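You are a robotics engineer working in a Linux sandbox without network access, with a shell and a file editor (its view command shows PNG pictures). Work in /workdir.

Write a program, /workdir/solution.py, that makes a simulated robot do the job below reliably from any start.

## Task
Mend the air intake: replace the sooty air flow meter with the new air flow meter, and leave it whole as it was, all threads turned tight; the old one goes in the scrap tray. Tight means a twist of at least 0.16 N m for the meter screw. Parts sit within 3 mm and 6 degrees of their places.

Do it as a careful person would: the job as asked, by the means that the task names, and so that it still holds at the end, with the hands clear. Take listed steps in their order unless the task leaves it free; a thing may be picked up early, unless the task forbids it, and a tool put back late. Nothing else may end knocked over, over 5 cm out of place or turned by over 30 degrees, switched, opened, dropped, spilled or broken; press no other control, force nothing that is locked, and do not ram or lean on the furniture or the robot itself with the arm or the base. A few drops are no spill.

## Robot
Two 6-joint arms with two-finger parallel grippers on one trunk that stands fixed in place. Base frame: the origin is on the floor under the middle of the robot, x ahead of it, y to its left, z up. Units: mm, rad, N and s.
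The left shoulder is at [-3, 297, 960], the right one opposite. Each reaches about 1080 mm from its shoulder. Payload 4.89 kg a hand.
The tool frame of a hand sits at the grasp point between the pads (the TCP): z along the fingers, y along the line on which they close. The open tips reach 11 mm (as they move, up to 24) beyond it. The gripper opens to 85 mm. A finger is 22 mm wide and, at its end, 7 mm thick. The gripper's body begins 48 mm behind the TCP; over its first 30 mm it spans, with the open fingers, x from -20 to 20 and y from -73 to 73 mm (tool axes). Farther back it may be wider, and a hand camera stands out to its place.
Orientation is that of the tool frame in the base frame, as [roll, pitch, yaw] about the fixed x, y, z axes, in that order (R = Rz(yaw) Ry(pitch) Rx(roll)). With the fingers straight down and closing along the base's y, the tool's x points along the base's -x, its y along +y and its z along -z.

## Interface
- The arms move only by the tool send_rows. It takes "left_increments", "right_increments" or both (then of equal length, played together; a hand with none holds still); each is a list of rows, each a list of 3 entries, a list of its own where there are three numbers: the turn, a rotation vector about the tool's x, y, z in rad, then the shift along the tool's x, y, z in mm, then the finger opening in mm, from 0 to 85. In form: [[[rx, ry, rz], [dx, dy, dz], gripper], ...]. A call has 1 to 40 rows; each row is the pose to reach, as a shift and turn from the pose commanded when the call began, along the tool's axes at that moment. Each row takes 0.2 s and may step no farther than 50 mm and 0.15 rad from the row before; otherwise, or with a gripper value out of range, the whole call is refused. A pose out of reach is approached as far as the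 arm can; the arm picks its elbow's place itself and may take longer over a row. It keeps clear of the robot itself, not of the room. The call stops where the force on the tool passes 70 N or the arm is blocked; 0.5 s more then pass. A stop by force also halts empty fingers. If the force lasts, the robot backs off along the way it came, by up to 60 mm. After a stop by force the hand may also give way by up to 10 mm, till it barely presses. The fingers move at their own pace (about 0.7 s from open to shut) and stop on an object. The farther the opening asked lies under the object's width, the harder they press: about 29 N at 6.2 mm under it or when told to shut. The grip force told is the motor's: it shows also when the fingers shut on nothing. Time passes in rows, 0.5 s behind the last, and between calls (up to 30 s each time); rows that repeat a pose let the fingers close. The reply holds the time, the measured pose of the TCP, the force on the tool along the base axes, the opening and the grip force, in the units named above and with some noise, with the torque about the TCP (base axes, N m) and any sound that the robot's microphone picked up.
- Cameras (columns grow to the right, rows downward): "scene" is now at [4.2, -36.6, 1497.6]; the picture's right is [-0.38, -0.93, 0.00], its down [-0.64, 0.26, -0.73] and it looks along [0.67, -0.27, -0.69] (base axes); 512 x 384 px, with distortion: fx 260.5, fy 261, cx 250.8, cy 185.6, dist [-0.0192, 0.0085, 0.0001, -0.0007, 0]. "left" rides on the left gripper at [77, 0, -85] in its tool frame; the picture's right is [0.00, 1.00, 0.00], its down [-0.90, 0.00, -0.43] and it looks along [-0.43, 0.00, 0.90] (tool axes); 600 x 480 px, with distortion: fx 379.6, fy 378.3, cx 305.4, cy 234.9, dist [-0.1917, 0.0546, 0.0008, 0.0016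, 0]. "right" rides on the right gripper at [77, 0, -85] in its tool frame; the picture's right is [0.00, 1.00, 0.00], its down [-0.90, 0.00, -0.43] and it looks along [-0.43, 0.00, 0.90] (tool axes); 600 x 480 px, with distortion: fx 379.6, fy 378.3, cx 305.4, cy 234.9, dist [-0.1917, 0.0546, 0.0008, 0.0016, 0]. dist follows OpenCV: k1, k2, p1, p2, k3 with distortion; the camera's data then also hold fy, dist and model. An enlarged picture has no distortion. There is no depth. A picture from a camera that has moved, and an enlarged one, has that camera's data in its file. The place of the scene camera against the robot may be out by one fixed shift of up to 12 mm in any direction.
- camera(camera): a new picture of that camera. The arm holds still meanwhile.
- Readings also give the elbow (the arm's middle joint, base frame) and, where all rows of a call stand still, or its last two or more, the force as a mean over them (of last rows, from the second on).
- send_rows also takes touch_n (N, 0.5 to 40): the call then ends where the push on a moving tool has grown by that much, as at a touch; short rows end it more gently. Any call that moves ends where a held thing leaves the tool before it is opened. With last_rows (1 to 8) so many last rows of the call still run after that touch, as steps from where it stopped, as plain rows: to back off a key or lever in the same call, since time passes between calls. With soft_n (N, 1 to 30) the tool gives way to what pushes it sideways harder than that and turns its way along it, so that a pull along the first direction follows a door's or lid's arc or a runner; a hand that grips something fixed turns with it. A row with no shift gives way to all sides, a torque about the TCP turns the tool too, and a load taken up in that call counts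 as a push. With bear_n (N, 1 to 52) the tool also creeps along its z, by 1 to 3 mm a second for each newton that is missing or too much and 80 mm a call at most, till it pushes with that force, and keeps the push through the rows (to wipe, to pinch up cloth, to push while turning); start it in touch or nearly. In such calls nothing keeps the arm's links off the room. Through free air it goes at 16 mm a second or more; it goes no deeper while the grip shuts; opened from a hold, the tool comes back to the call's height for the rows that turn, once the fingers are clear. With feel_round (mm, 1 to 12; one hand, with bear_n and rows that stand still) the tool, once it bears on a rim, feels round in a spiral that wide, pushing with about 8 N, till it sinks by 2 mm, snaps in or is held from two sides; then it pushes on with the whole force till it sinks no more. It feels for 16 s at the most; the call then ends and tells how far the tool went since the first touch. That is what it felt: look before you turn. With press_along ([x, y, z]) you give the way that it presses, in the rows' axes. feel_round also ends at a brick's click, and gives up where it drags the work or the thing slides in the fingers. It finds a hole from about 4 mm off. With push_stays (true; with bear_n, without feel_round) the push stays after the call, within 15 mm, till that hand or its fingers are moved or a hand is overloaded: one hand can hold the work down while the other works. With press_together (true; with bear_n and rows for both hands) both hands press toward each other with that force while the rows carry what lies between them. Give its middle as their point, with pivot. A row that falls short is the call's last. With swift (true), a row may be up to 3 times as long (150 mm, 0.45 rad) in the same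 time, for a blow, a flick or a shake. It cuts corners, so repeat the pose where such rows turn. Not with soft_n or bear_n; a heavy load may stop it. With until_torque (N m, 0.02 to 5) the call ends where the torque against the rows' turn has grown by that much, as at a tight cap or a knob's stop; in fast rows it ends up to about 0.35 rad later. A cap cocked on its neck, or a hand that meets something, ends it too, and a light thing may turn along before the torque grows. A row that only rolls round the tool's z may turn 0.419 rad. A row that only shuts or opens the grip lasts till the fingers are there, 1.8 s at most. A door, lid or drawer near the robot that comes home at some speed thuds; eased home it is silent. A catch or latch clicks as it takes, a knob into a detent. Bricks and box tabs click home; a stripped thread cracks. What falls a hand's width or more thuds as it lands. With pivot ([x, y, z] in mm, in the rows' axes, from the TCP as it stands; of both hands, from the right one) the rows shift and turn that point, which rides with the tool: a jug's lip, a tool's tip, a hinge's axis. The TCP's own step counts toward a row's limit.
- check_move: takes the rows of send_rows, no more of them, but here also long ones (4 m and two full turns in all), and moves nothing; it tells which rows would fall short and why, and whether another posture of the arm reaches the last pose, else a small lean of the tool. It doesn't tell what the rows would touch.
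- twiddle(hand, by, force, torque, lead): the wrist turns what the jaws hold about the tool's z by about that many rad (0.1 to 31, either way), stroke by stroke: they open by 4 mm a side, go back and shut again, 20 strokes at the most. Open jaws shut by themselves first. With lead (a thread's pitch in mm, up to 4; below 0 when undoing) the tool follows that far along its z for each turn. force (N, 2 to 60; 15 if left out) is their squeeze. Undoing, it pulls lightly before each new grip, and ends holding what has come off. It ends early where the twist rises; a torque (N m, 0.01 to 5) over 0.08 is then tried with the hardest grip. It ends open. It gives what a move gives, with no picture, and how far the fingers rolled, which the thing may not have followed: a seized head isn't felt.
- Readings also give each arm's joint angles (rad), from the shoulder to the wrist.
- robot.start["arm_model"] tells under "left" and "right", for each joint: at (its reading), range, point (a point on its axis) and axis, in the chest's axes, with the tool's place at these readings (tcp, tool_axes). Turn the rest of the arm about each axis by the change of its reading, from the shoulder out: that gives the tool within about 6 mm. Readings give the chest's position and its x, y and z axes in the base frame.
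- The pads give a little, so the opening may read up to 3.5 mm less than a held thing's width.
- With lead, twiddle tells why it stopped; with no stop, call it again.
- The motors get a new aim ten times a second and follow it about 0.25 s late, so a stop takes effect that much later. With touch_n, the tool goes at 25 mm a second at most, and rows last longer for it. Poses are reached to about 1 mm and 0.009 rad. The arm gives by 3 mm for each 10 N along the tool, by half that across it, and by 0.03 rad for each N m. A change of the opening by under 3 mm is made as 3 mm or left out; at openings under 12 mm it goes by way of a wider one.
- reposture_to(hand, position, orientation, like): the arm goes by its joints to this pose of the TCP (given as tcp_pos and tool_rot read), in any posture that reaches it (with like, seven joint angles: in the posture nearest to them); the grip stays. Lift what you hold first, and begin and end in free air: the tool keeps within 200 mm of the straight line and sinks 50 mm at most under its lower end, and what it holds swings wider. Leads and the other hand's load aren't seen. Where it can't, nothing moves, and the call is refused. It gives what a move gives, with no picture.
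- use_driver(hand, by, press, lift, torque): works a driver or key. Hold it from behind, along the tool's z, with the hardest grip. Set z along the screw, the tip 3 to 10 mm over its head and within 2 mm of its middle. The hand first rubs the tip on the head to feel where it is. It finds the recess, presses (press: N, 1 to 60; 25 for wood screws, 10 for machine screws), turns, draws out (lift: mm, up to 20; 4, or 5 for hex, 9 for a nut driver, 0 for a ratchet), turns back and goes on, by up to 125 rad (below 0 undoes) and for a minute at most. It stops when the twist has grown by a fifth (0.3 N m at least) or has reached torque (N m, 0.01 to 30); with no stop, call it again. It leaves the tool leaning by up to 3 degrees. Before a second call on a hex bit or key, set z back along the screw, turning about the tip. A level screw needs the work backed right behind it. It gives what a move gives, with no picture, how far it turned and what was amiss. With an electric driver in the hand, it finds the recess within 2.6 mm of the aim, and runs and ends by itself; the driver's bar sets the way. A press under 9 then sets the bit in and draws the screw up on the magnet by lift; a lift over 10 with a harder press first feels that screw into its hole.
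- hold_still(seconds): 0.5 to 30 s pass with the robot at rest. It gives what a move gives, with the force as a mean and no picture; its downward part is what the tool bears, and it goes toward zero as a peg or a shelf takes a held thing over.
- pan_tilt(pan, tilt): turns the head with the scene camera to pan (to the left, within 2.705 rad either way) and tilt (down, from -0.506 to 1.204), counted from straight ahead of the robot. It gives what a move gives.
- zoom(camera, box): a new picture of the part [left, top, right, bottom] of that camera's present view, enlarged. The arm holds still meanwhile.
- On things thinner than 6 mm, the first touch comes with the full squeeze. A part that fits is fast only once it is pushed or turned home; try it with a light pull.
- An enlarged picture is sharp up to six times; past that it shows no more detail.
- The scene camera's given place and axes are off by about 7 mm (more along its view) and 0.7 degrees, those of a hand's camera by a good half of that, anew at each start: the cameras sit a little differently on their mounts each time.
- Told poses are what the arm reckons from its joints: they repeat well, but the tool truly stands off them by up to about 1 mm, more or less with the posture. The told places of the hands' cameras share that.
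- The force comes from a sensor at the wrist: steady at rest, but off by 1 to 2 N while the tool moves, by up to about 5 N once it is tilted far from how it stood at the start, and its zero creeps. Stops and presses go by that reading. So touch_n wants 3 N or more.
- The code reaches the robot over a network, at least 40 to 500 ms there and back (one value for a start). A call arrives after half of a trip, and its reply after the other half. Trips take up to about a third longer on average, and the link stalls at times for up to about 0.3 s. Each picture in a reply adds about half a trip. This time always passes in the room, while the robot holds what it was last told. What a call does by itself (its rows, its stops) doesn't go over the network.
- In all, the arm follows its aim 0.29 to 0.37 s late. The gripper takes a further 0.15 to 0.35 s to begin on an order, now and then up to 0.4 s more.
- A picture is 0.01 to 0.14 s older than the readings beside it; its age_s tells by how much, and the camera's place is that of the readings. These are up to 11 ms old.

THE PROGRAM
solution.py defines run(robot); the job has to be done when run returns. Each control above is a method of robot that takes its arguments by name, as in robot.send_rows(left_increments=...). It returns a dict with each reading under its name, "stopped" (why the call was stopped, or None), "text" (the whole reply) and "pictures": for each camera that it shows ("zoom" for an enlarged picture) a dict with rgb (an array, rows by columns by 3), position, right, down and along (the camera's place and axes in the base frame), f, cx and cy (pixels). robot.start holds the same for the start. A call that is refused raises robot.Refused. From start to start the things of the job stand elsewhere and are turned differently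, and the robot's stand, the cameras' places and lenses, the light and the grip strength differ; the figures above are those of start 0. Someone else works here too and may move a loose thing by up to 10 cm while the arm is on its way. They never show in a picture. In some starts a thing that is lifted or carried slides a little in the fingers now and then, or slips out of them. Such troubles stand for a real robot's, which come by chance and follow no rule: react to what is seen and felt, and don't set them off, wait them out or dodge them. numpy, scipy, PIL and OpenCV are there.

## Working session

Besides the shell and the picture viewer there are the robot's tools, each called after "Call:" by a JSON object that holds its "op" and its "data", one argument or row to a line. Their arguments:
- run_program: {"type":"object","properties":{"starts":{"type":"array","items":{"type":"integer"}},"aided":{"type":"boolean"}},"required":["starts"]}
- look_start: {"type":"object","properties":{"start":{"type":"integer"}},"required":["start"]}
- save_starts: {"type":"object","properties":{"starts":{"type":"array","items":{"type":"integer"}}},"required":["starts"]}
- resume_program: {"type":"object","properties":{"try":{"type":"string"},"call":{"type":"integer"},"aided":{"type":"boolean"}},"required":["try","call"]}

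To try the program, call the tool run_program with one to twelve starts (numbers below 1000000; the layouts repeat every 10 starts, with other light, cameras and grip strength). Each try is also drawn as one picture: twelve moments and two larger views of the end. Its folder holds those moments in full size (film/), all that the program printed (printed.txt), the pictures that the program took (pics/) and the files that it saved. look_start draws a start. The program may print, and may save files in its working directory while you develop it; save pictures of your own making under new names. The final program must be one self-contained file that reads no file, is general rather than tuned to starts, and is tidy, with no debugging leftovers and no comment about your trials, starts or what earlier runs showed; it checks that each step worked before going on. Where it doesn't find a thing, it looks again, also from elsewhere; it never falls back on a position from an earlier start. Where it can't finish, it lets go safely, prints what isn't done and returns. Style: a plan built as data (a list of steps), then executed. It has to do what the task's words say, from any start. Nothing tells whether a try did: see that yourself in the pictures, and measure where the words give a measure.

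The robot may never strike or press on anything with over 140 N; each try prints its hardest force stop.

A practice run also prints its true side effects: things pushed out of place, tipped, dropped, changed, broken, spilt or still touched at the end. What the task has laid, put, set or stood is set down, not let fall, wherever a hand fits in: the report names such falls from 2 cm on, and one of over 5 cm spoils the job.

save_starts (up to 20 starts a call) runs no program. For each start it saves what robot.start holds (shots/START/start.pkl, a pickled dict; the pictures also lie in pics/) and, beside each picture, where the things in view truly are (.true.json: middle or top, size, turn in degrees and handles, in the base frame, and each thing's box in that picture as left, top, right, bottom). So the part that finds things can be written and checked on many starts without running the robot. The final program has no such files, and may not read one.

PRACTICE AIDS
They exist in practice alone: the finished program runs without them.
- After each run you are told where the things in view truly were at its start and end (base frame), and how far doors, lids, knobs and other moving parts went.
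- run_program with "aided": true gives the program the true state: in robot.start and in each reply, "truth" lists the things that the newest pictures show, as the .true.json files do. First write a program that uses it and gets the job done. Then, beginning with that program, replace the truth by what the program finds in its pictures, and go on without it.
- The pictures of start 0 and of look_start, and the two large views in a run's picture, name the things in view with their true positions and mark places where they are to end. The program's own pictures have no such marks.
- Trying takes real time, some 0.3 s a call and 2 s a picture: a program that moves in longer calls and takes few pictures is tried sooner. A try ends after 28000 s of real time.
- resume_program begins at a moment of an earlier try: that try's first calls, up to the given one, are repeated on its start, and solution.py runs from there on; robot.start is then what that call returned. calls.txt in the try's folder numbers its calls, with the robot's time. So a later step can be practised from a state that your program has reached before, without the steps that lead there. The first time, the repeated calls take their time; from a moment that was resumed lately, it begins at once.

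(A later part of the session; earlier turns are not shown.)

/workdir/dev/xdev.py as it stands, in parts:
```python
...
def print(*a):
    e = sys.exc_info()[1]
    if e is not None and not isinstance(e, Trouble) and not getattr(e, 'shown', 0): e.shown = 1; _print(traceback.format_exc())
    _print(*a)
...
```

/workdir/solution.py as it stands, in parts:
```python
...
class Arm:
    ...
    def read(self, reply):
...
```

Call:
{"op": "resume_program", "data": {
  "try": "060_start147",
  "call": 371
}}

```text
start 147: the program ran to its end; ended at 4854 s after 2437 calls; force stops 0; side effects: none; picture: runs/062_start147/film.png
truly, at the start (base frame, mm): new air flow meter middle [667.0, -105.0, 757.0], turned -103.0 degrees; meter screw middle [870.0, -177.0, 837.0], turned -45.0 degrees; meter screw middle [893.0, -223.0, 837.0], turned -45.0 degrees; sooty air flow meter middle [887.0, -195.0, 822.0], turned -45.0 degrees; scrap tray top [973.0, -417.0, 744.0], turned -37.0 degrees; meter stand middle [726.0, -33.0, 765.0], turned -72.0 degrees
truly, at the end (base frame, mm): new air flow meter middle [887.0, -194.0, 822.0], turned -45.0 degrees; meter screw middle [870.0, -177.0, 838.0], turned -121.0 degrees; meter screw middle [893.0, -223.0, 838.0], turned -126.0 degrees; sooty air flow meter middle [764.0, -19.0, 777.0], turned -60.0 degrees; scrap tray top [973.0, -417.0, 744.0], turned -37.0 degrees
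s rack: the right arm does not reach [1105. -210.  918.]
[2802 4841.8]      stop: stopped in row 4 (right hand): the force on the tool changed by as much as was asked; the commanded pose now lies on the row's line, as far along as the tool go
[2802 4841.8] feel [P([1100.6  -211.3   740.51] y165.7 t125.0), 5.00, 5.00] -> 170.99 r p=[1100.5 -211.4  911.5] f=[ 0.5  3.1 -0.1] m=[-0.27 -0.1  -0.39] w=26.6 q5=0.23 
[2803 4843.2] grip [50.00] -> 50.00 r p=[1100.5 -211.4  911.4] f=[ 0.3  3.1 -1.2] m=[-0.26 -0.04 -0.38] w=50.0 q5=0.23 
[2804 4846.4] feel [P([1100.5  -211.4  1011.45] y165.7 t124.9), 20.00, 5.00] -> 45.25 r p=[1099.1 -212.   966.2] f=[ 0.3  2.5 -1.7] m=[-0.22 -0.1  -0.31] w=50.0 q5=0.24 
Not done: stand the driver in its rack; lay the old meter in the scrap tray.
[2808 4854.4] end
                                                                                                                                                                                                                                                                                                                                                                                                                                                                                                                                                                                                                                                                                                                                                                                                                                                                                                                                                                                                                                                                                                                                                                                                                                                                                                                                                                                                                                                                                                                                                                                                                                                                  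                                                                                                  .
```

```bash
cd /workdir; grep -nE "====|stand the driver in its rack:|drive the .* tight:|Screw|see_handle|RAISED" runs/062_start147/printed.txt | cut -c1-150 | head -50; sed -n '/==== 19/,$p' runs/062_start147/printed.txt | grep -E "feel" | grep -v "stop:" | cut -c1-175 | sed -n 1,42p
```

```text
1:[ 371  737.8] ==== 17 drive the first screw tight
11:[ 386  764.4] see_handle [] -> P([  0.48   0.62 132.55] y-180.0 t179.8)  
13:[ 390  769.3]   see_handle [] -> P([  0.51   0.3  132.73] y-180.0 t179.8)  
15:[ 394  774.3] see_handle [] -> P([  0.86   0.38 132.31] y180.0 t179.6)  
16:drive the first screw tight: the driver has shifted in the fingers
18:[ 398  780.6]   see_handle [] -> P([  0.38   0.23 131.95] y180.0 t179.8)  
21:[ 402  785.3]   see_handle [] -> P([  0.62   0.56 132.59] y180.0 t179.6)  
38:[ 423  817.6] see_handle [] -> P([-0.46  0.53 98.83] y180.0 t179.9)  
39:[ 426  820.1]   see_handle [] -> P([-0.4   0.66 98.99] y180.0 t180.0)  
41:[ 430  825.5] see_handle [] -> P([-0.69  0.46 99.76] y180.0 t179.9)  
43:[ 434  836.1] see_handle [] -> P([-0.31  0.38 99.61] y-180.0 t179.9)  
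45:[ 437  845.0] see_handle [] -> P([-0.91  0.02 99.58] y-180.0 t179.9)  
47:[ 440  854.1] see_handle [] -> P([ -0.68   0.28 100.14] y-180.0 t179.9)  
49:[ 443  867.3] see_handle [] -> P([-0.82  0.38 99.76] y180.0 t179.9)  
51:[ 446  880.4] see_handle [] -> P([-0.73  0.25 99.52] y-180.0 t179.9)  
53:[ 449  893.7] see_handle [] -> P([-0.5 -0.  99.4] y-180.0 t179.9)  
55:[ 452  906.9] see_handle [] -> P([-0.88  0.29 98.86] y-180.0 t179.9)  
59:Screw 1 is down and holds against 0.25 N m.
61:[ 461  929.5] ==== 18 drive the second screw tight
62:[ 464  933.4]   see_handle [] -> P([-0.37  0.49 98.68] y180.0 t179.9)  
64:[ 468  942.7] see_handle [] -> P([-0.88 -0.21 99.55] y-180.0 t179.9)  
66:[ 472  953.3] see_handle [] -> P([-0.73 -0.12 99.07] y-180.0 t179.8)  
68:[ 475  962.1] see_handle [] -> P([-0.35  0.25 99.96] y180.0 t179.8)  
70:[ 478  975.3] see_handle [] -> P([-0.59  0.08 99.17] y180.0 t179.8)  
72:[ 481  988.4] see_handle [] -> P([-0.69 -0.13 99.69] y-180.0 t179.9)  
74:[ 484 1001.6] see_handle [] -> P([-0.44  0.17 99.59] y180.0 t179.8)  
76:[ 487 1014.7] see_handle [] -> P([-0.77  0.07 99.25] y180.0 t179.9)  
78:[ 490 1027.8] see_handle [] -> P([-0.76  0.2  99.26] y180.0 t179.9)  
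82:Screw 2 is down and holds against 0.26 N m.
84:[ 499 1050.6] ==== 19 stand the driver in its rack
87:[ 503 1060.1]   see_handle [] -> P([-0.75  0.19 98.64] y180.0 t179.9)  
105:[ 528 1103.9] see_handle [] -> P([83.24  0.87 74.49] y-180.0 t124.9)  
108:[ 532 1110.6] see_handle [] -> P([83.03  0.94 74.19] y-180.0 t124.9)  
125:stand the driver in its rack: the right arm does not reach [1103. -208.  918.]
130:[ 565 1160.3]   see_handle [] -> P([82.93  0.59 74.39] y-179.9 t125.0)  
148:[ 590 1205.9] see_handle [] -> P([83.02  1.04 74.73] y-179.9 t125.0)  
151:[ 594 1212.5] see_handle [] -> P([83.05  1.09 74.48] y-180.0 t124.9)  
167:stand the driver in its rack: the right arm does not reach [1103. -210.  918.]
172:[ 625 1261.9]   see_handle [] -> P([83.53  0.46 75.26] y-179.9 t125.0)  
190:[ 650 1306.2] see_handle [] -> P([82.8   0.84 73.81] y-179.9 t125.0)  
193:[ 655 1313.4] see_handle [] -> P([83.13  0.97 73.6 ] y-180.0 t125.0)  
209:stand the driver in its rack: the right arm does not reach [1104. -210.  918.]
214:[ 685 1360.3]   see_handle [] -> P([82.82  0.61 73.87] y-179.9 t125.0)  
232:[ 710 1404.1] see_handle [] -> P([83.14  0.58 73.93] y-180.0 t125.0)  
235:[ 714 1410.0] see_handle [] -> P([83.49  0.97 74.05] y-180.0 t124.9)  
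251:stand the driver in its rack: the right arm does not reach [1104. -210.  918.]
256:[ 744 1456.5]   see_handle [] -> P([82.88  0.7  74.06] y-180.0 t125.0)  
274:[ 769 1500.4] see_handle [] -> P([83.46  0.73 74.33] y-180.0 t125.0)  
277:[ 773 1506.2] see_handle [] -> P([83.68  0.93 74.36] y-180.0 t124.9)  
293:stand the driver in its rack: the right arm does not reach [1104. -210.  919.]
[ 506 1065.3]   feel [P([556.03 146.32 904.15] y-150.0 t179.9), 6.00, 5.00] -> -0.25 r p=[556.6 146.6 903.9] f=[ 0.2 -0.6 -0.8] m=[0.08 0.03 0.03] w=26.6 q5=0.15 
[ 524 1096.2]   feel [P([544.61 139.88 916.2 ] y-149.1 t124.8), 6.00, 5.00] -> 0.21 r p=[544.4 139.6 916.1] f=[-1.  -0.6 -1.2] m=[ 0.19 -0.21  0.01] w=40.3 q5=0.11 
[ 527 1103.9] feel [P([ 544.52  139.76 1001.16] y-149.0 t124.7), 15.00, 5.00] -> 0.16 r p=[ 545.1  139.9 1001. ] f=[-0.7 -0.5 -2.9] m=[ 0.25 -0.28 -0.01] w=26.6 q5=0.11 
[ 536 1115.9] feel [P([1099.95 -210.    891.18] y165.5 t125.0), 6.00, 2.50] -> 20.02 r p=[1100.  -209.6  911.2] f=[-1.3  1.  -1.6] m=[-0.12 -0.34 -0.06] w=26.6 q5=0.24 
[ 539 1120.0] feel [P([1101.75 -210.    891.18] y165.5 t125.0), 6.00, 2.50] -> 20.13 r p=[1101.  -210.2  911.3] f=[-0.6  0.9 -0.9] m=[-0.12 -0.29 -0.07] w=26.6 q5=0.24 
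[ 542 1124.2] feel [P([1100.85 -208.44  891.18] y165.5 t125.0), 6.00, 2.50] -> 20.06 r p=[1100.3 -209.7  911.2] f=[-0.3  0.9 -1.6] m=[-0.13 -0.33 -0.1 ] w=26.6 q5=0.24 
[ 545 1128.2] feel [P([1099.05 -208.44  891.18] y165.5 t125.0), 6.00, 2.50] -> 19.93 r p=[1099.6 -208.6  911.1] f=[-0.9  1.3 -1.1] m=[-0.13 -0.28 -0.11] w=26.6 q5=0.24 
[ 548 1132.2] feel [P([1098.15 -210.    891.18] y165.5 t125.0), 6.00, 2.50] -> 20.03 r p=[1097.9 -210.4  911.2] f=[-1.5  1.3 -0.7] m=[-0.11 -0.25 -0.11] w=26.6 q5=0.24 
[ 551 1136.3] feel [P([1099.05 -211.56  891.18] y165.5 t125.0), 6.00, 2.50] -> 20.02 r p=[1099.2 -212.   911.2] f=[-0.6  1.3 -1.7] m=[-0.16 -0.35 -0.12] w=26.6 q5=0.23 
[ 554 1140.4] feel [P([1100.85 -211.56  891.18] y165.5 t125.0), 6.00, 2.50] -> 19.92 r p=[1100.6 -211.2  911.1] f=[-1.5  1.  -0.9] m=[-0.1  -0.25 -0.07] w=26.6 q5=0.23 
[ 557 1144.0] feel [P([1103.55 -210.    891.18] y165.5 t125.0), 6.00, 2.50] -> 27.41 r p=[1101.4 -210.6  918.5] f=[-0.9  0.8 -3. ] m=[-0.1  -0.27 -0.08] w=26.6 q5=0.24 
[ 562 1152.2]   feel [P([1100.2 -209.7  977.2] y165.6 t125.0), 35.00, 5.00] -> 9.30 r p=[1098.  -210.4  967.9] f=[-1.2  1.3 -3.3] m=[-0.16 -0.33 -0.13] w=26.6 q5=0.24 
[ 568 1165.6]   feel [P([544.28 140.43 916.18] y-150.0 t125.0), 6.00, 5.00] -> 0.42 r p=[544.3 140.1 916.6] f=[-0.7 -0.1 -1.8] m=[ 0.16 -0.18 -0.01] w=26.6 q5=0.12 
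[ 586 1198.0]   feel [P([544.48 140.38 916.78] y-149.5 t124.8), 6.00, 5.00] -> 0.41 r p=[544.2 139.9 916.8] f=[-1.2 -0.7 -1.2] m=[ 0.21 -0.22  0.02] w=40.7 q5=0.12 
[ 589 1205.9] feel [P([ 544.36  140.15 1001.82] y-149.4 t124.8), 15.00, 5.00] -> 0.51 r p=[ 544.7  140.2 1001.3] f=[-0.5 -0.5 -3.1] m=[ 0.27 -0.29  0.02] w=26.6 q5=0.11 
[ 598 1218.5] feel [P([1099.51 -210.07  891.3 ] y165.5 t125.0), 6.00, 2.50] -> 20.00 r p=[1099.4 -210.3  911.3] f=[-1.3  0.9 -1. ] m=[-0.19 -0.29 -0.11] w=26.6 q5=0.23 
[ 601 1222.7] feel [P([1101.31 -210.07  891.3 ] y165.5 t125.0), 6.00, 2.50] -> 20.12 r p=[1100.6 -209.6  911.4] f=[-0.8  1.3 -1.1] m=[-0.16 -0.31 -0.12] w=26.6 q5=0.24 
[ 604 1227.1] feel [P([1100.41 -208.51  891.3 ] y165.5 t125.0), 6.00, 2.50] -> 20.01 r p=[1099.8 -208.9  911.3] f=[-0.8  1.7 -1.4] m=[-0.19 -0.32 -0.15] w=26.6 q5=0.24 
[ 607 1231.2] feel [P([1098.61 -208.51  891.3 ] y165.5 t125.0), 6.00, 2.50] -> 19.90 r p=[1098.5 -208.5  911.2] f=[-0.5  1.5 -1.1] m=[-0.15 -0.27 -0.15] w=26.6 q5=0.24 
[ 610 1235.6] feel [P([1097.71 -210.07  891.3 ] y165.5 t125.0), 6.00, 2.50] -> 20.21 r p=[1098.4 -210.   911.5] f=[-0.6  1.5 -1.3] m=[-0.16 -0.29 -0.14] w=26.6 q5=0.23 
[ 613 1239.7] feel [P([1098.61 -211.63  891.3 ] y165.5 t125.0), 6.00, 2.50] -> 20.10 r p=[1098.5 -211.6  911.4] f=[-1.   1.5 -1.2] m=[-0.14 -0.28 -0.13] w=26.6 q5=0.24 
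[ 616 1243.8] feel [P([1100.41 -211.63  891.3 ] y165.5 t125.0), 6.00, 2.50] -> 20.00 r p=[1100.2 -211.7  911.3] f=[-0.7  0.7 -1. ] m=[-0.16 -0.32 -0.1 ] w=26.6 q5=0.23 
[ 621 1252.3]   feel [P([1100.5 -210.7  977.6] y165.4 t125.3), 35.00, 5.00] -> 4.90 r p=[1098.3 -211.5  972.7] f=[-0.7  1.7 -3.3] m=[-0.18 -0.28 -0.18] w=26.6 q5=0.24 
[ 628 1267.0]   feel [P([544.14 140.35 917.11] y-150.0 t125.0), 6.00, 5.00] -> 0.09 r p=[544.1 140.3 917.2] f=[-0.5 -0.1 -1.8] m=[ 0.16 -0.15  0.  ] w=26.6 q5=0.12 
[ 646 1298.5]   feel [P([543.88 140.69 916.95] y-149.7 t124.7), 6.00, 5.00] -> -0.65 r p=[544.5 140.3 916.3] f=[-1.1 -0.5 -1.4] m=[ 0.19 -0.23  0.  ] w=40.7 q5=0.12 
[ 649 1306.2] feel [P([ 544.15  140.52 1001.69] y-149.7 t124.7), 15.00, 5.00] -> 0.59 r p=[ 543.6  141.  1001.1] f=[-0.1 -0.2 -2.8] m=[ 0.21 -0.21  0.01] w=26.6 q5=0.12 
[ 659 1318.6] feel [P([1100.87 -210.07  890.62] y165.5 t125.0), 6.00, 2.50] -> 19.98 r p=[1100.4 -209.9  910.6] f=[-0.7  1.2 -1.4] m=[-0.15 -0.34 -0.12] w=26.6 q5=0.24 
[ 662 1322.8] feel [P([1102.67 -210.07  890.62] y165.5 t125.0), 6.00, 2.50] -> 20.02 r p=[1101.4 -210.5  910.6] f=[ 0.1  1.3 -1.8] m=[-0.15 -0.28 -0.15] w=26.6 q5=0.24 
[ 665 1326.9] feel [P([1101.77 -208.51  890.62] y165.5 t125.0), 6.00, 2.50] -> 20.16 r p=[1100.4 -210.   910.7] f=[-0.1  1.2 -1. ] m=[-0.16 -0.17 -0.17] w=26.6 q5=0.23 
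[ 668 1331.2] feel [P([1099.97 -208.51  890.62] y165.5 t125.0), 6.00, 2.50] -> 20.27 r p=[1100.1 -208.5  910.9] f=[ 0.   1.5 -1. ] m=[-0.15 -0.23 -0.16] w=26.6 q5=0.23 
[ 671 1335.3] feel [P([1099.07 -210.07  890.62] y165.5 t125.0), 6.00, 2.50] -> 20.08 r p=[1098.6 -210.4  910.7] f=[-0.6  1.3 -1.9] m=[-0.15 -0.24 -0.14] w=26.6 q5=0.24 
[ 674 1339.2] feel [P([1099.97 -211.63  890.62] y165.5 t125.0), 6.00, 2.50] -> 20.18 r p=[1100.2 -211.4  910.8] f=[-0.4  1.5 -1.3] m=[-0.16 -0.22 -0.15] w=26.6 q5=0.24 
[ 677 1343.4] feel [P([1101.77 -211.63  890.62] y165.5 t125.0), 6.00, 2.50] -> 19.80 r p=[1100.8 -211.6  910.4] f=[ 0.   1.2 -1. ] m=[-0.16 -0.28 -0.13] w=26.6 q5=0.23 
[ 682 1351.9]   feel [P([1101.  -211.8  977.6] y165.4 t125.2), 35.00, 5.00] -> 10.40 r p=[1098.9 -212.3  967.2] f=[-0.4  1.2 -3.6] m=[-0.15 -0.3  -0.13] w=26.6 q5=0.24 
[ 688 1365.7]   feel [P([544.86 140.77 915.62] y-150.0 t125.0), 6.00, 5.00] -> -0.32 r p=[545.3 140.6 915.3] f=[-0.2  0.  -2. ] m=[ 0.16 -0.14  0.  ] w=26.6 q5=0.12 
[ 706 1396.6]   feel [P([544.38 140.44 915.31] y-150.0 t124.7), 6.00, 5.00] -> -0.09 r p=[544.4 140.6 915.3] f=[-0.6 -0.4 -1.2] m=[ 0.18 -0.17  0.01] w=40.7 q5=0.12 
[ 709 1404.1] feel [P([ 544.39  140.51 1000.3 ] y-150.1 t124.7), 15.00, 5.00] -> 0.10 r p=[ 544.7  140.5 1000.2] f=[-0.6 -0.3 -2.7] m=[ 0.21 -0.23 -0.02] w=26.6 q5=0.12 
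[ 718 1415.2] feel [P([1100.49 -210.11  891.27] y165.5 t125.0), 6.00, 2.50] -> 19.83 r p=[1100.7 -210.2  911.1] f=[-0.4  1.3 -1.5] m=[-0.13 -0.26 -0.13] w=26.6 q5=0.23 
[ 721 1419.4] feel [P([1102.29 -210.11  891.27] y165.5 t125.0), 6.00, 2.50] -> 19.89 r p=[1100.6 -210.4  911.1] f=[-0.2  1.2 -1.5] m=[-0.14 -0.26 -0.14] w=26.6 q5=0.24 
[ 724 1423.5] feel [P([1101.39 -208.55  891.27] y165.5 t125.0), 6.00, 2.50] -> 19.80 r p=[1100.4 -210.   911. ] f=[-0.4  0.9 -0.9] m=[-0.18 -0.17 -0.15] w=26.6 q5=0.23 
[ 727 1428.0] feel [P([1099.59 -208.55  891.27] y165.5 t125.0), 6.00, 2.50] -> 19.83 r p=[1099.8 -208.8  911.1] f=[-0.3  1.5 -0.7] m=[-0.16 -0.19 -0.15] w=26.6 q5=0.24 
[ 730 1432.0] feel [P([1098.69 -210.11  891.27] y165.5 t125.0), 6.00, 2.50] -> 19.74 r p=[1099.4 -210.1  911. ] f=[-0.8  1.6 -1.5] m=[-0.18 -0.26 -0.16] w=26.6 q5=0.23 
```

```bash
cd /workdir && cp dev/final_v1.py solution.py && cmp dev/final_v1.py solution.py && python3 -c "
import ast,sys
s=open('solution.py').read()
t=ast.parse(s)
print(len(s.splitlines()),'lines; run defined:',any(isinstance(n,ast.FunctionDef) and n.name=='run' for n in t.body))
" && grep -nE "open\(|pickle|imwrite|truth|np\.load|np\.save|sabot|DEBUG|TODO|start [0-9]|trial" solution.py; head -40 solution.py; tail -90 solution.py; ls -la --time-style=full-iso dev/final_v1.py; ls -d --time-style=full-iso -l tries/*06* runs/*06* 2>/dev/null | head -30
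```

```text
2576 lines; run defined: True
"""Replace the sooty air flow meter of the air intake with the new one."""
import collections
import functools
import itertools
import math

import cv2
import numpy as np
from scipy import ndimage
from scipy.optimize import least_squares
from scipy.spatial import ConvexHull
from scipy.spatial.transform import Rotation


# ---------------------------------------------------------------- geometry

UP = np.array([0.0, 0.0, 1.0])
CAMERA_AT = np.array([77.0, 0.0, -85.0])
WIDE = 66.0  # the opening with which the left hand waits for the driver
GIVE = 0.3  # mm that an arm gives along the tool for each N


class Trouble(Exception):
    """A step did not work out."""


class Cramped(Trouble):
    """The fingers cannot get round a thing."""


class Slipped(Trouble):
    """The thing in the fingers has left them, at about the given pose."""

    def __init__(self, name, pose):
        super().__init__(f"the {name} slipped out of the fingers")
        self.name, self.pose = name, pose


def unit(v):
    v = np.asarray(v, float)
        heights = [head[2] - self.room["intake"].p[2]]
        try:
            while len(heights) < 18:
                heights.append(self.stroke(head, STROKE, 14 if heights[-1] > SCREW_TIGHT + 2.6 else 35, 0.14))
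                if heights[-1] < min(heights[-2], SCREW_FREE) - 3.5:
                    break
                if (arm.stopped or arm.moment[2] > 0.08) and self.tighten():
                    if heights[-1] < SCREW_TIGHT + 2.8:
                        print(f"Screw {k + 1} is down and holds against {arm.moment[2]:.2f} N m.")
                        return
                    break
                if len(heights) > 5 and abs(heights[-1] - heights[-5]) < 0.4:
                    break
                self.wind_back(1)
            self.heads[k] = None
            raise Trouble("the driver does not turn the screw down")
        finally:
            self.draw_out()

    def tighten(self):
        """Turn on in small steps till the twist is well over what is asked; gives up if it stays low."""
        arm, twists = self.right, []
        while arm.roll < 2.97 and (len(twists) < 5 or twists[-1] > 0.08):
            arm.send(self.roll_rows([0.025 if twists and twists[-1] > 0.12 else 0.05] * 4), bear_n=10.0)
            twists.append(arm.moment[2])
            if twists[-1] > 2.0 * TIGHT or sum(twists[-4:]) > 4 * 1.5 * TIGHT:
                return True
        return False


# ---------------------------------------------------------------- the plan

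# A meter is never carried with loose screws in its ears: they wait in the other one meanwhile.
PLAN = [
    ("look over the bench", Job.survey),
    ("calibrate the hand's camera", Job.calibrate),
    ("find the old meter in the intake", Job.find_seat),
    ("stand the new meter in the meter stand", Job.stand_meter, NEW),
    ("choose where to pass the driver", Job.choose_depot),
    ("bring the left hand there", Job.ready_left),
    ("fetch the driver", Job.fetch_driver),
    ("undo the first screw", Job.undo_screw, 0),
    ("undo the second screw", Job.undo_screw, 1),
    ("park the first screw in the new meter", Job.move_screw, 0, OLD, NEW),
    ("park the second screw in the new meter", Job.move_screw, 1, OLD, NEW),
    ("stand the old meter in the meter stand", Job.stand_meter, OLD),
    ("park the first screw in the old meter", Job.move_screw, 0, NEW, OLD),
    ("park the second screw in the old meter", Job.move_screw, 1, NEW, OLD),
    ("push the new meter home", Job.fit_new_meter),
    ("set the first screw in the new meter", Job.move_screw, 0, OLD, NEW),
    ("set the second screw in the new meter", Job.move_screw, 1, OLD, NEW),
    ("drive the first screw tight", Job.drive_screw, 0),
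    ("drive the second screw tight", Job.drive_screw, 1),
    ("stand the driver in its rack", Job.return_driver),
    ("lay the old meter in the scrap tray", Job.scrap_old_meter),
    ("take the hands clear", Job.clear_hands),
]
GIVE_UP = [
    ("set down what is held", Job.set_down),
    ("stand the driver in its rack", Job.return_driver),
    ("take the hands clear", Job.clear_hands),
]
ATTEMPTS, ALIKE = 30, 7


def carry_out(job, title, step, *arguments):
    """Do one step, again after a trouble unless the same one keeps coming; returns whether it worked."""
    troubles = collections.Counter()
    while sum(troubles.values()) < ATTEMPTS and ALIKE not in troubles.values():
        try:
            if troubles:
                job.recover()
            step(job, *arguments)
            return True
        except Exception as trouble:
            print(f"{title}: {trouble}")
            troubles[str(trouble)] += 1
            if isinstance(trouble, Slipped):
                job.lose(trouble.name, trouble.pose)
    return False


def run(robot):
    job = Job(robot)
    for number, step in enumerate(PLAN):
        if not carry_out(job, *step):
            tidied = [step for step in GIVE_UP if carry_out(job, *step)]
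            print("Not done: " + "; ".join(step[0] for step in PLAN[number:] if step not in tidied) + ".")
            return
    print("Done.")
-rw-r--r-- 1 agent agent 128840 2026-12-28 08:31:42.702529741 +0000 dev/final_v1.py
drwxr-xr-x 4 agent agent 4096 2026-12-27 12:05:17.984622461 +0000 runs/006_start5
drwxr-xr-x 4 agent agent 4096 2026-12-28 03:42:50.198995085 +0000 runs/051_start106
drwxr-xr-x 4 agent agent 4096 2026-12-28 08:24:32.411707992 +0000 runs/060_start132
drwxr-xr-x 4 agent agent 4096 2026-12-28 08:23:33.207705495 +0000 runs/060_start133
drwxr-xr-x 4 agent agent 4096 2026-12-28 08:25:38.391710775 +0000 runs/060_start134
drwxr-xr-x 4 agent agent 4096 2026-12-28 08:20:43.543698339 +0000 runs/060_start135
drwxr-xr-x 4 agent agent 4096 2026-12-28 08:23:34.167705536 +0000 runs/060_start136
drwxr-xr-x 4 agent agent 4096 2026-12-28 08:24:59.923709153 +0000 runs/060_start137
drwxr-xr-x 4 agent agent 4096 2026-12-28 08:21:55.035701355 +0000 runs/060_start138
drwxr-xr-x 4 agent agent 4096 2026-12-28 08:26:15.159712326 +0000 runs/060_start139
drwxr-xr-x 4 agent agent 4096 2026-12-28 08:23:37.419705673 +0000 runs/060_start140
drwxr-xr-x 4 agent agent 4096 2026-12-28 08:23:46.691706064 +0000 runs/060_start141
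drwxr-xr-x 4 agent agent 4096 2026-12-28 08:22:08.395701918 +0000 runs/060_start142
drwxr-xr-x 4 agent agent 4096 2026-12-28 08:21:37.355700609 +0000 runs/060_start147
drwxr-xr-x 4 agent agent 4096 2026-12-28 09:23:35.719857443 +0000 runs/061_start150
drwxr-xr-x 4 agent agent 4096 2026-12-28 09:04:27.287809004 +0000 runs/061_start151
drwxr-xr-x 4 agent agent 4096 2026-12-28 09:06:08.415813270 +0000 runs/061_start152
drwxr-xr-x 4 agent agent 4096 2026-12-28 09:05:20.187811236 +0000 runs/061_start153
drwxr-xr-x 4 agent agent 4096 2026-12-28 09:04:48.003809878 +0000 runs/061_start154
drwxr-xr-x 4 agent agent 4096 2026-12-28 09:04:41.815809617 +0000 runs/061_start155
drwxr-xr-x 4 agent agent 4096 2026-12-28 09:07:32.207816804 +0000 runs/061_start156
drwxr-xr-x 4 agent agent 4096 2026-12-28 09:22:38.511855030 +0000 runs/061_start157
drwxr-xr-x 4 agent agent 4096 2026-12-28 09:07:28.083816630 +0000 runs/061_start158
drwxr-xr-x 4 agent agent 4096 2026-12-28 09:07:03.011815572 +0000 runs/061_start159
drwxr-xr-x 4 agent agent 4096 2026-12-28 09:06:31.819814257 +0000 runs/061_start160
drwxr-xr-x 4 agent agent 4096 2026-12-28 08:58:41.635794425 +0000 runs/061_start161
drwxr-xr-x 4 agent agent 4096 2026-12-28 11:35:46.872191966 +0000 runs/062_start147
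```

```bash
cd /workdir && python3 -c "import solution; print('imports ok', len(solution.PLAN))"; rm -rf __pycache__; for d in runs/061_start*; do echo "== $d"; cut -c1-170 $d/printed.txt | uniq -c | tail -14; done; ls runs/061_start150
```

```text
imports ok 22
== runs/061_start150
      1 Screw 1 is down and holds against 0.82 N m.
      1 Screw 2 is down and holds against 0.68 N m.
      1 stand the driver in its rack: the driver slipped out of the fingers
     14 stand the driver in its rack: the hand can neither take nor push the driver
      1 Not done: stand the driver in its rack; lay the old meter in the scrap tray.
== runs/061_start151
      1 Screw 1 is down and holds against 0.56 N m.
      1 Screw 2 is down and holds against 0.54 N m.
      1 Done.
== runs/061_start152
      1 stand the new meter in the meter stand: the new meter slipped out of the fingers
      1 Screw 1 is down and holds against 0.28 N m.
      1 Screw 2 is down and holds against 0.67 N m.
      1 Done.
== runs/061_start153
      1 Screw 1 is down and holds against 0.72 N m.
      1 Screw 2 is down and holds against 0.67 N m.
      1 Done.
== runs/061_start154
      1 stand the new meter in the meter stand: the hand cannot get at the new meter
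      1 Screw 1 is down and holds against 0.41 N m.
      1 Screw 2 is down and holds against 0.51 N m.
      1 Done.
== runs/061_start155
      1 Screw 1 is down and holds against 0.74 N m.
      1 Screw 2 is down and holds against 0.28 N m.
      1 Done.
== runs/061_start156
      1 Screw 1 is down and holds against 0.58 N m.
      1 Screw 2 is down and holds against 0.69 N m.
      1 Done.
== runs/061_start157
      1 Screw 1 is down and holds against 0.24 N m.
      1 Screw 2 is down and holds against 0.25 N m.
      5 stand the driver in its rack: the driver met something on its way down
      1 stand the driver in its rack: the right arm finds no way to [1107. -212.  931.]
      1 Done.
== runs/061_start158
      1 Screw 1 is down and holds against 0.87 N m.
      1 Screw 2 is down and holds against 0.38 N m.
      2 stand the driver in its rack: the driver slipped out of the fingers
      1 Done.
== runs/061_start159
      1 stand the new meter in the meter stand: the new meter slipped out of the fingers
      1 stand the new meter in the meter stand: the new meter met something on its way down
      1 drive the first screw tight: the driver slipped out of the fingers
      1 Screw 1 is down and holds against 0.33 N m.
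      1 Screw 2 is down and holds against 0.26 N m.
      1 Done.
== runs/061_start160
      1 Screw 1 is down and holds against 0.28 N m.
      1 Screw 2 is down and holds against 0.29 N m.
      1 Done.
== runs/061_start161
      7 drive the first screw tight: the driver is not to be seen in the fingers
      3 stand the driver in its rack: the driver is not to be seen in the fingers
      1 Not done: drive the first screw tight; drive the second screw tight; lay the old meter in the scrap tray.
calls.txt
film
film.png
pics
printed.txt
solution.py
```

```bash
cd /workdir && cmp solution.py runs/061_start161/solution.py && echo "identical to the tested file"
```

```text
identical to the tested file
```

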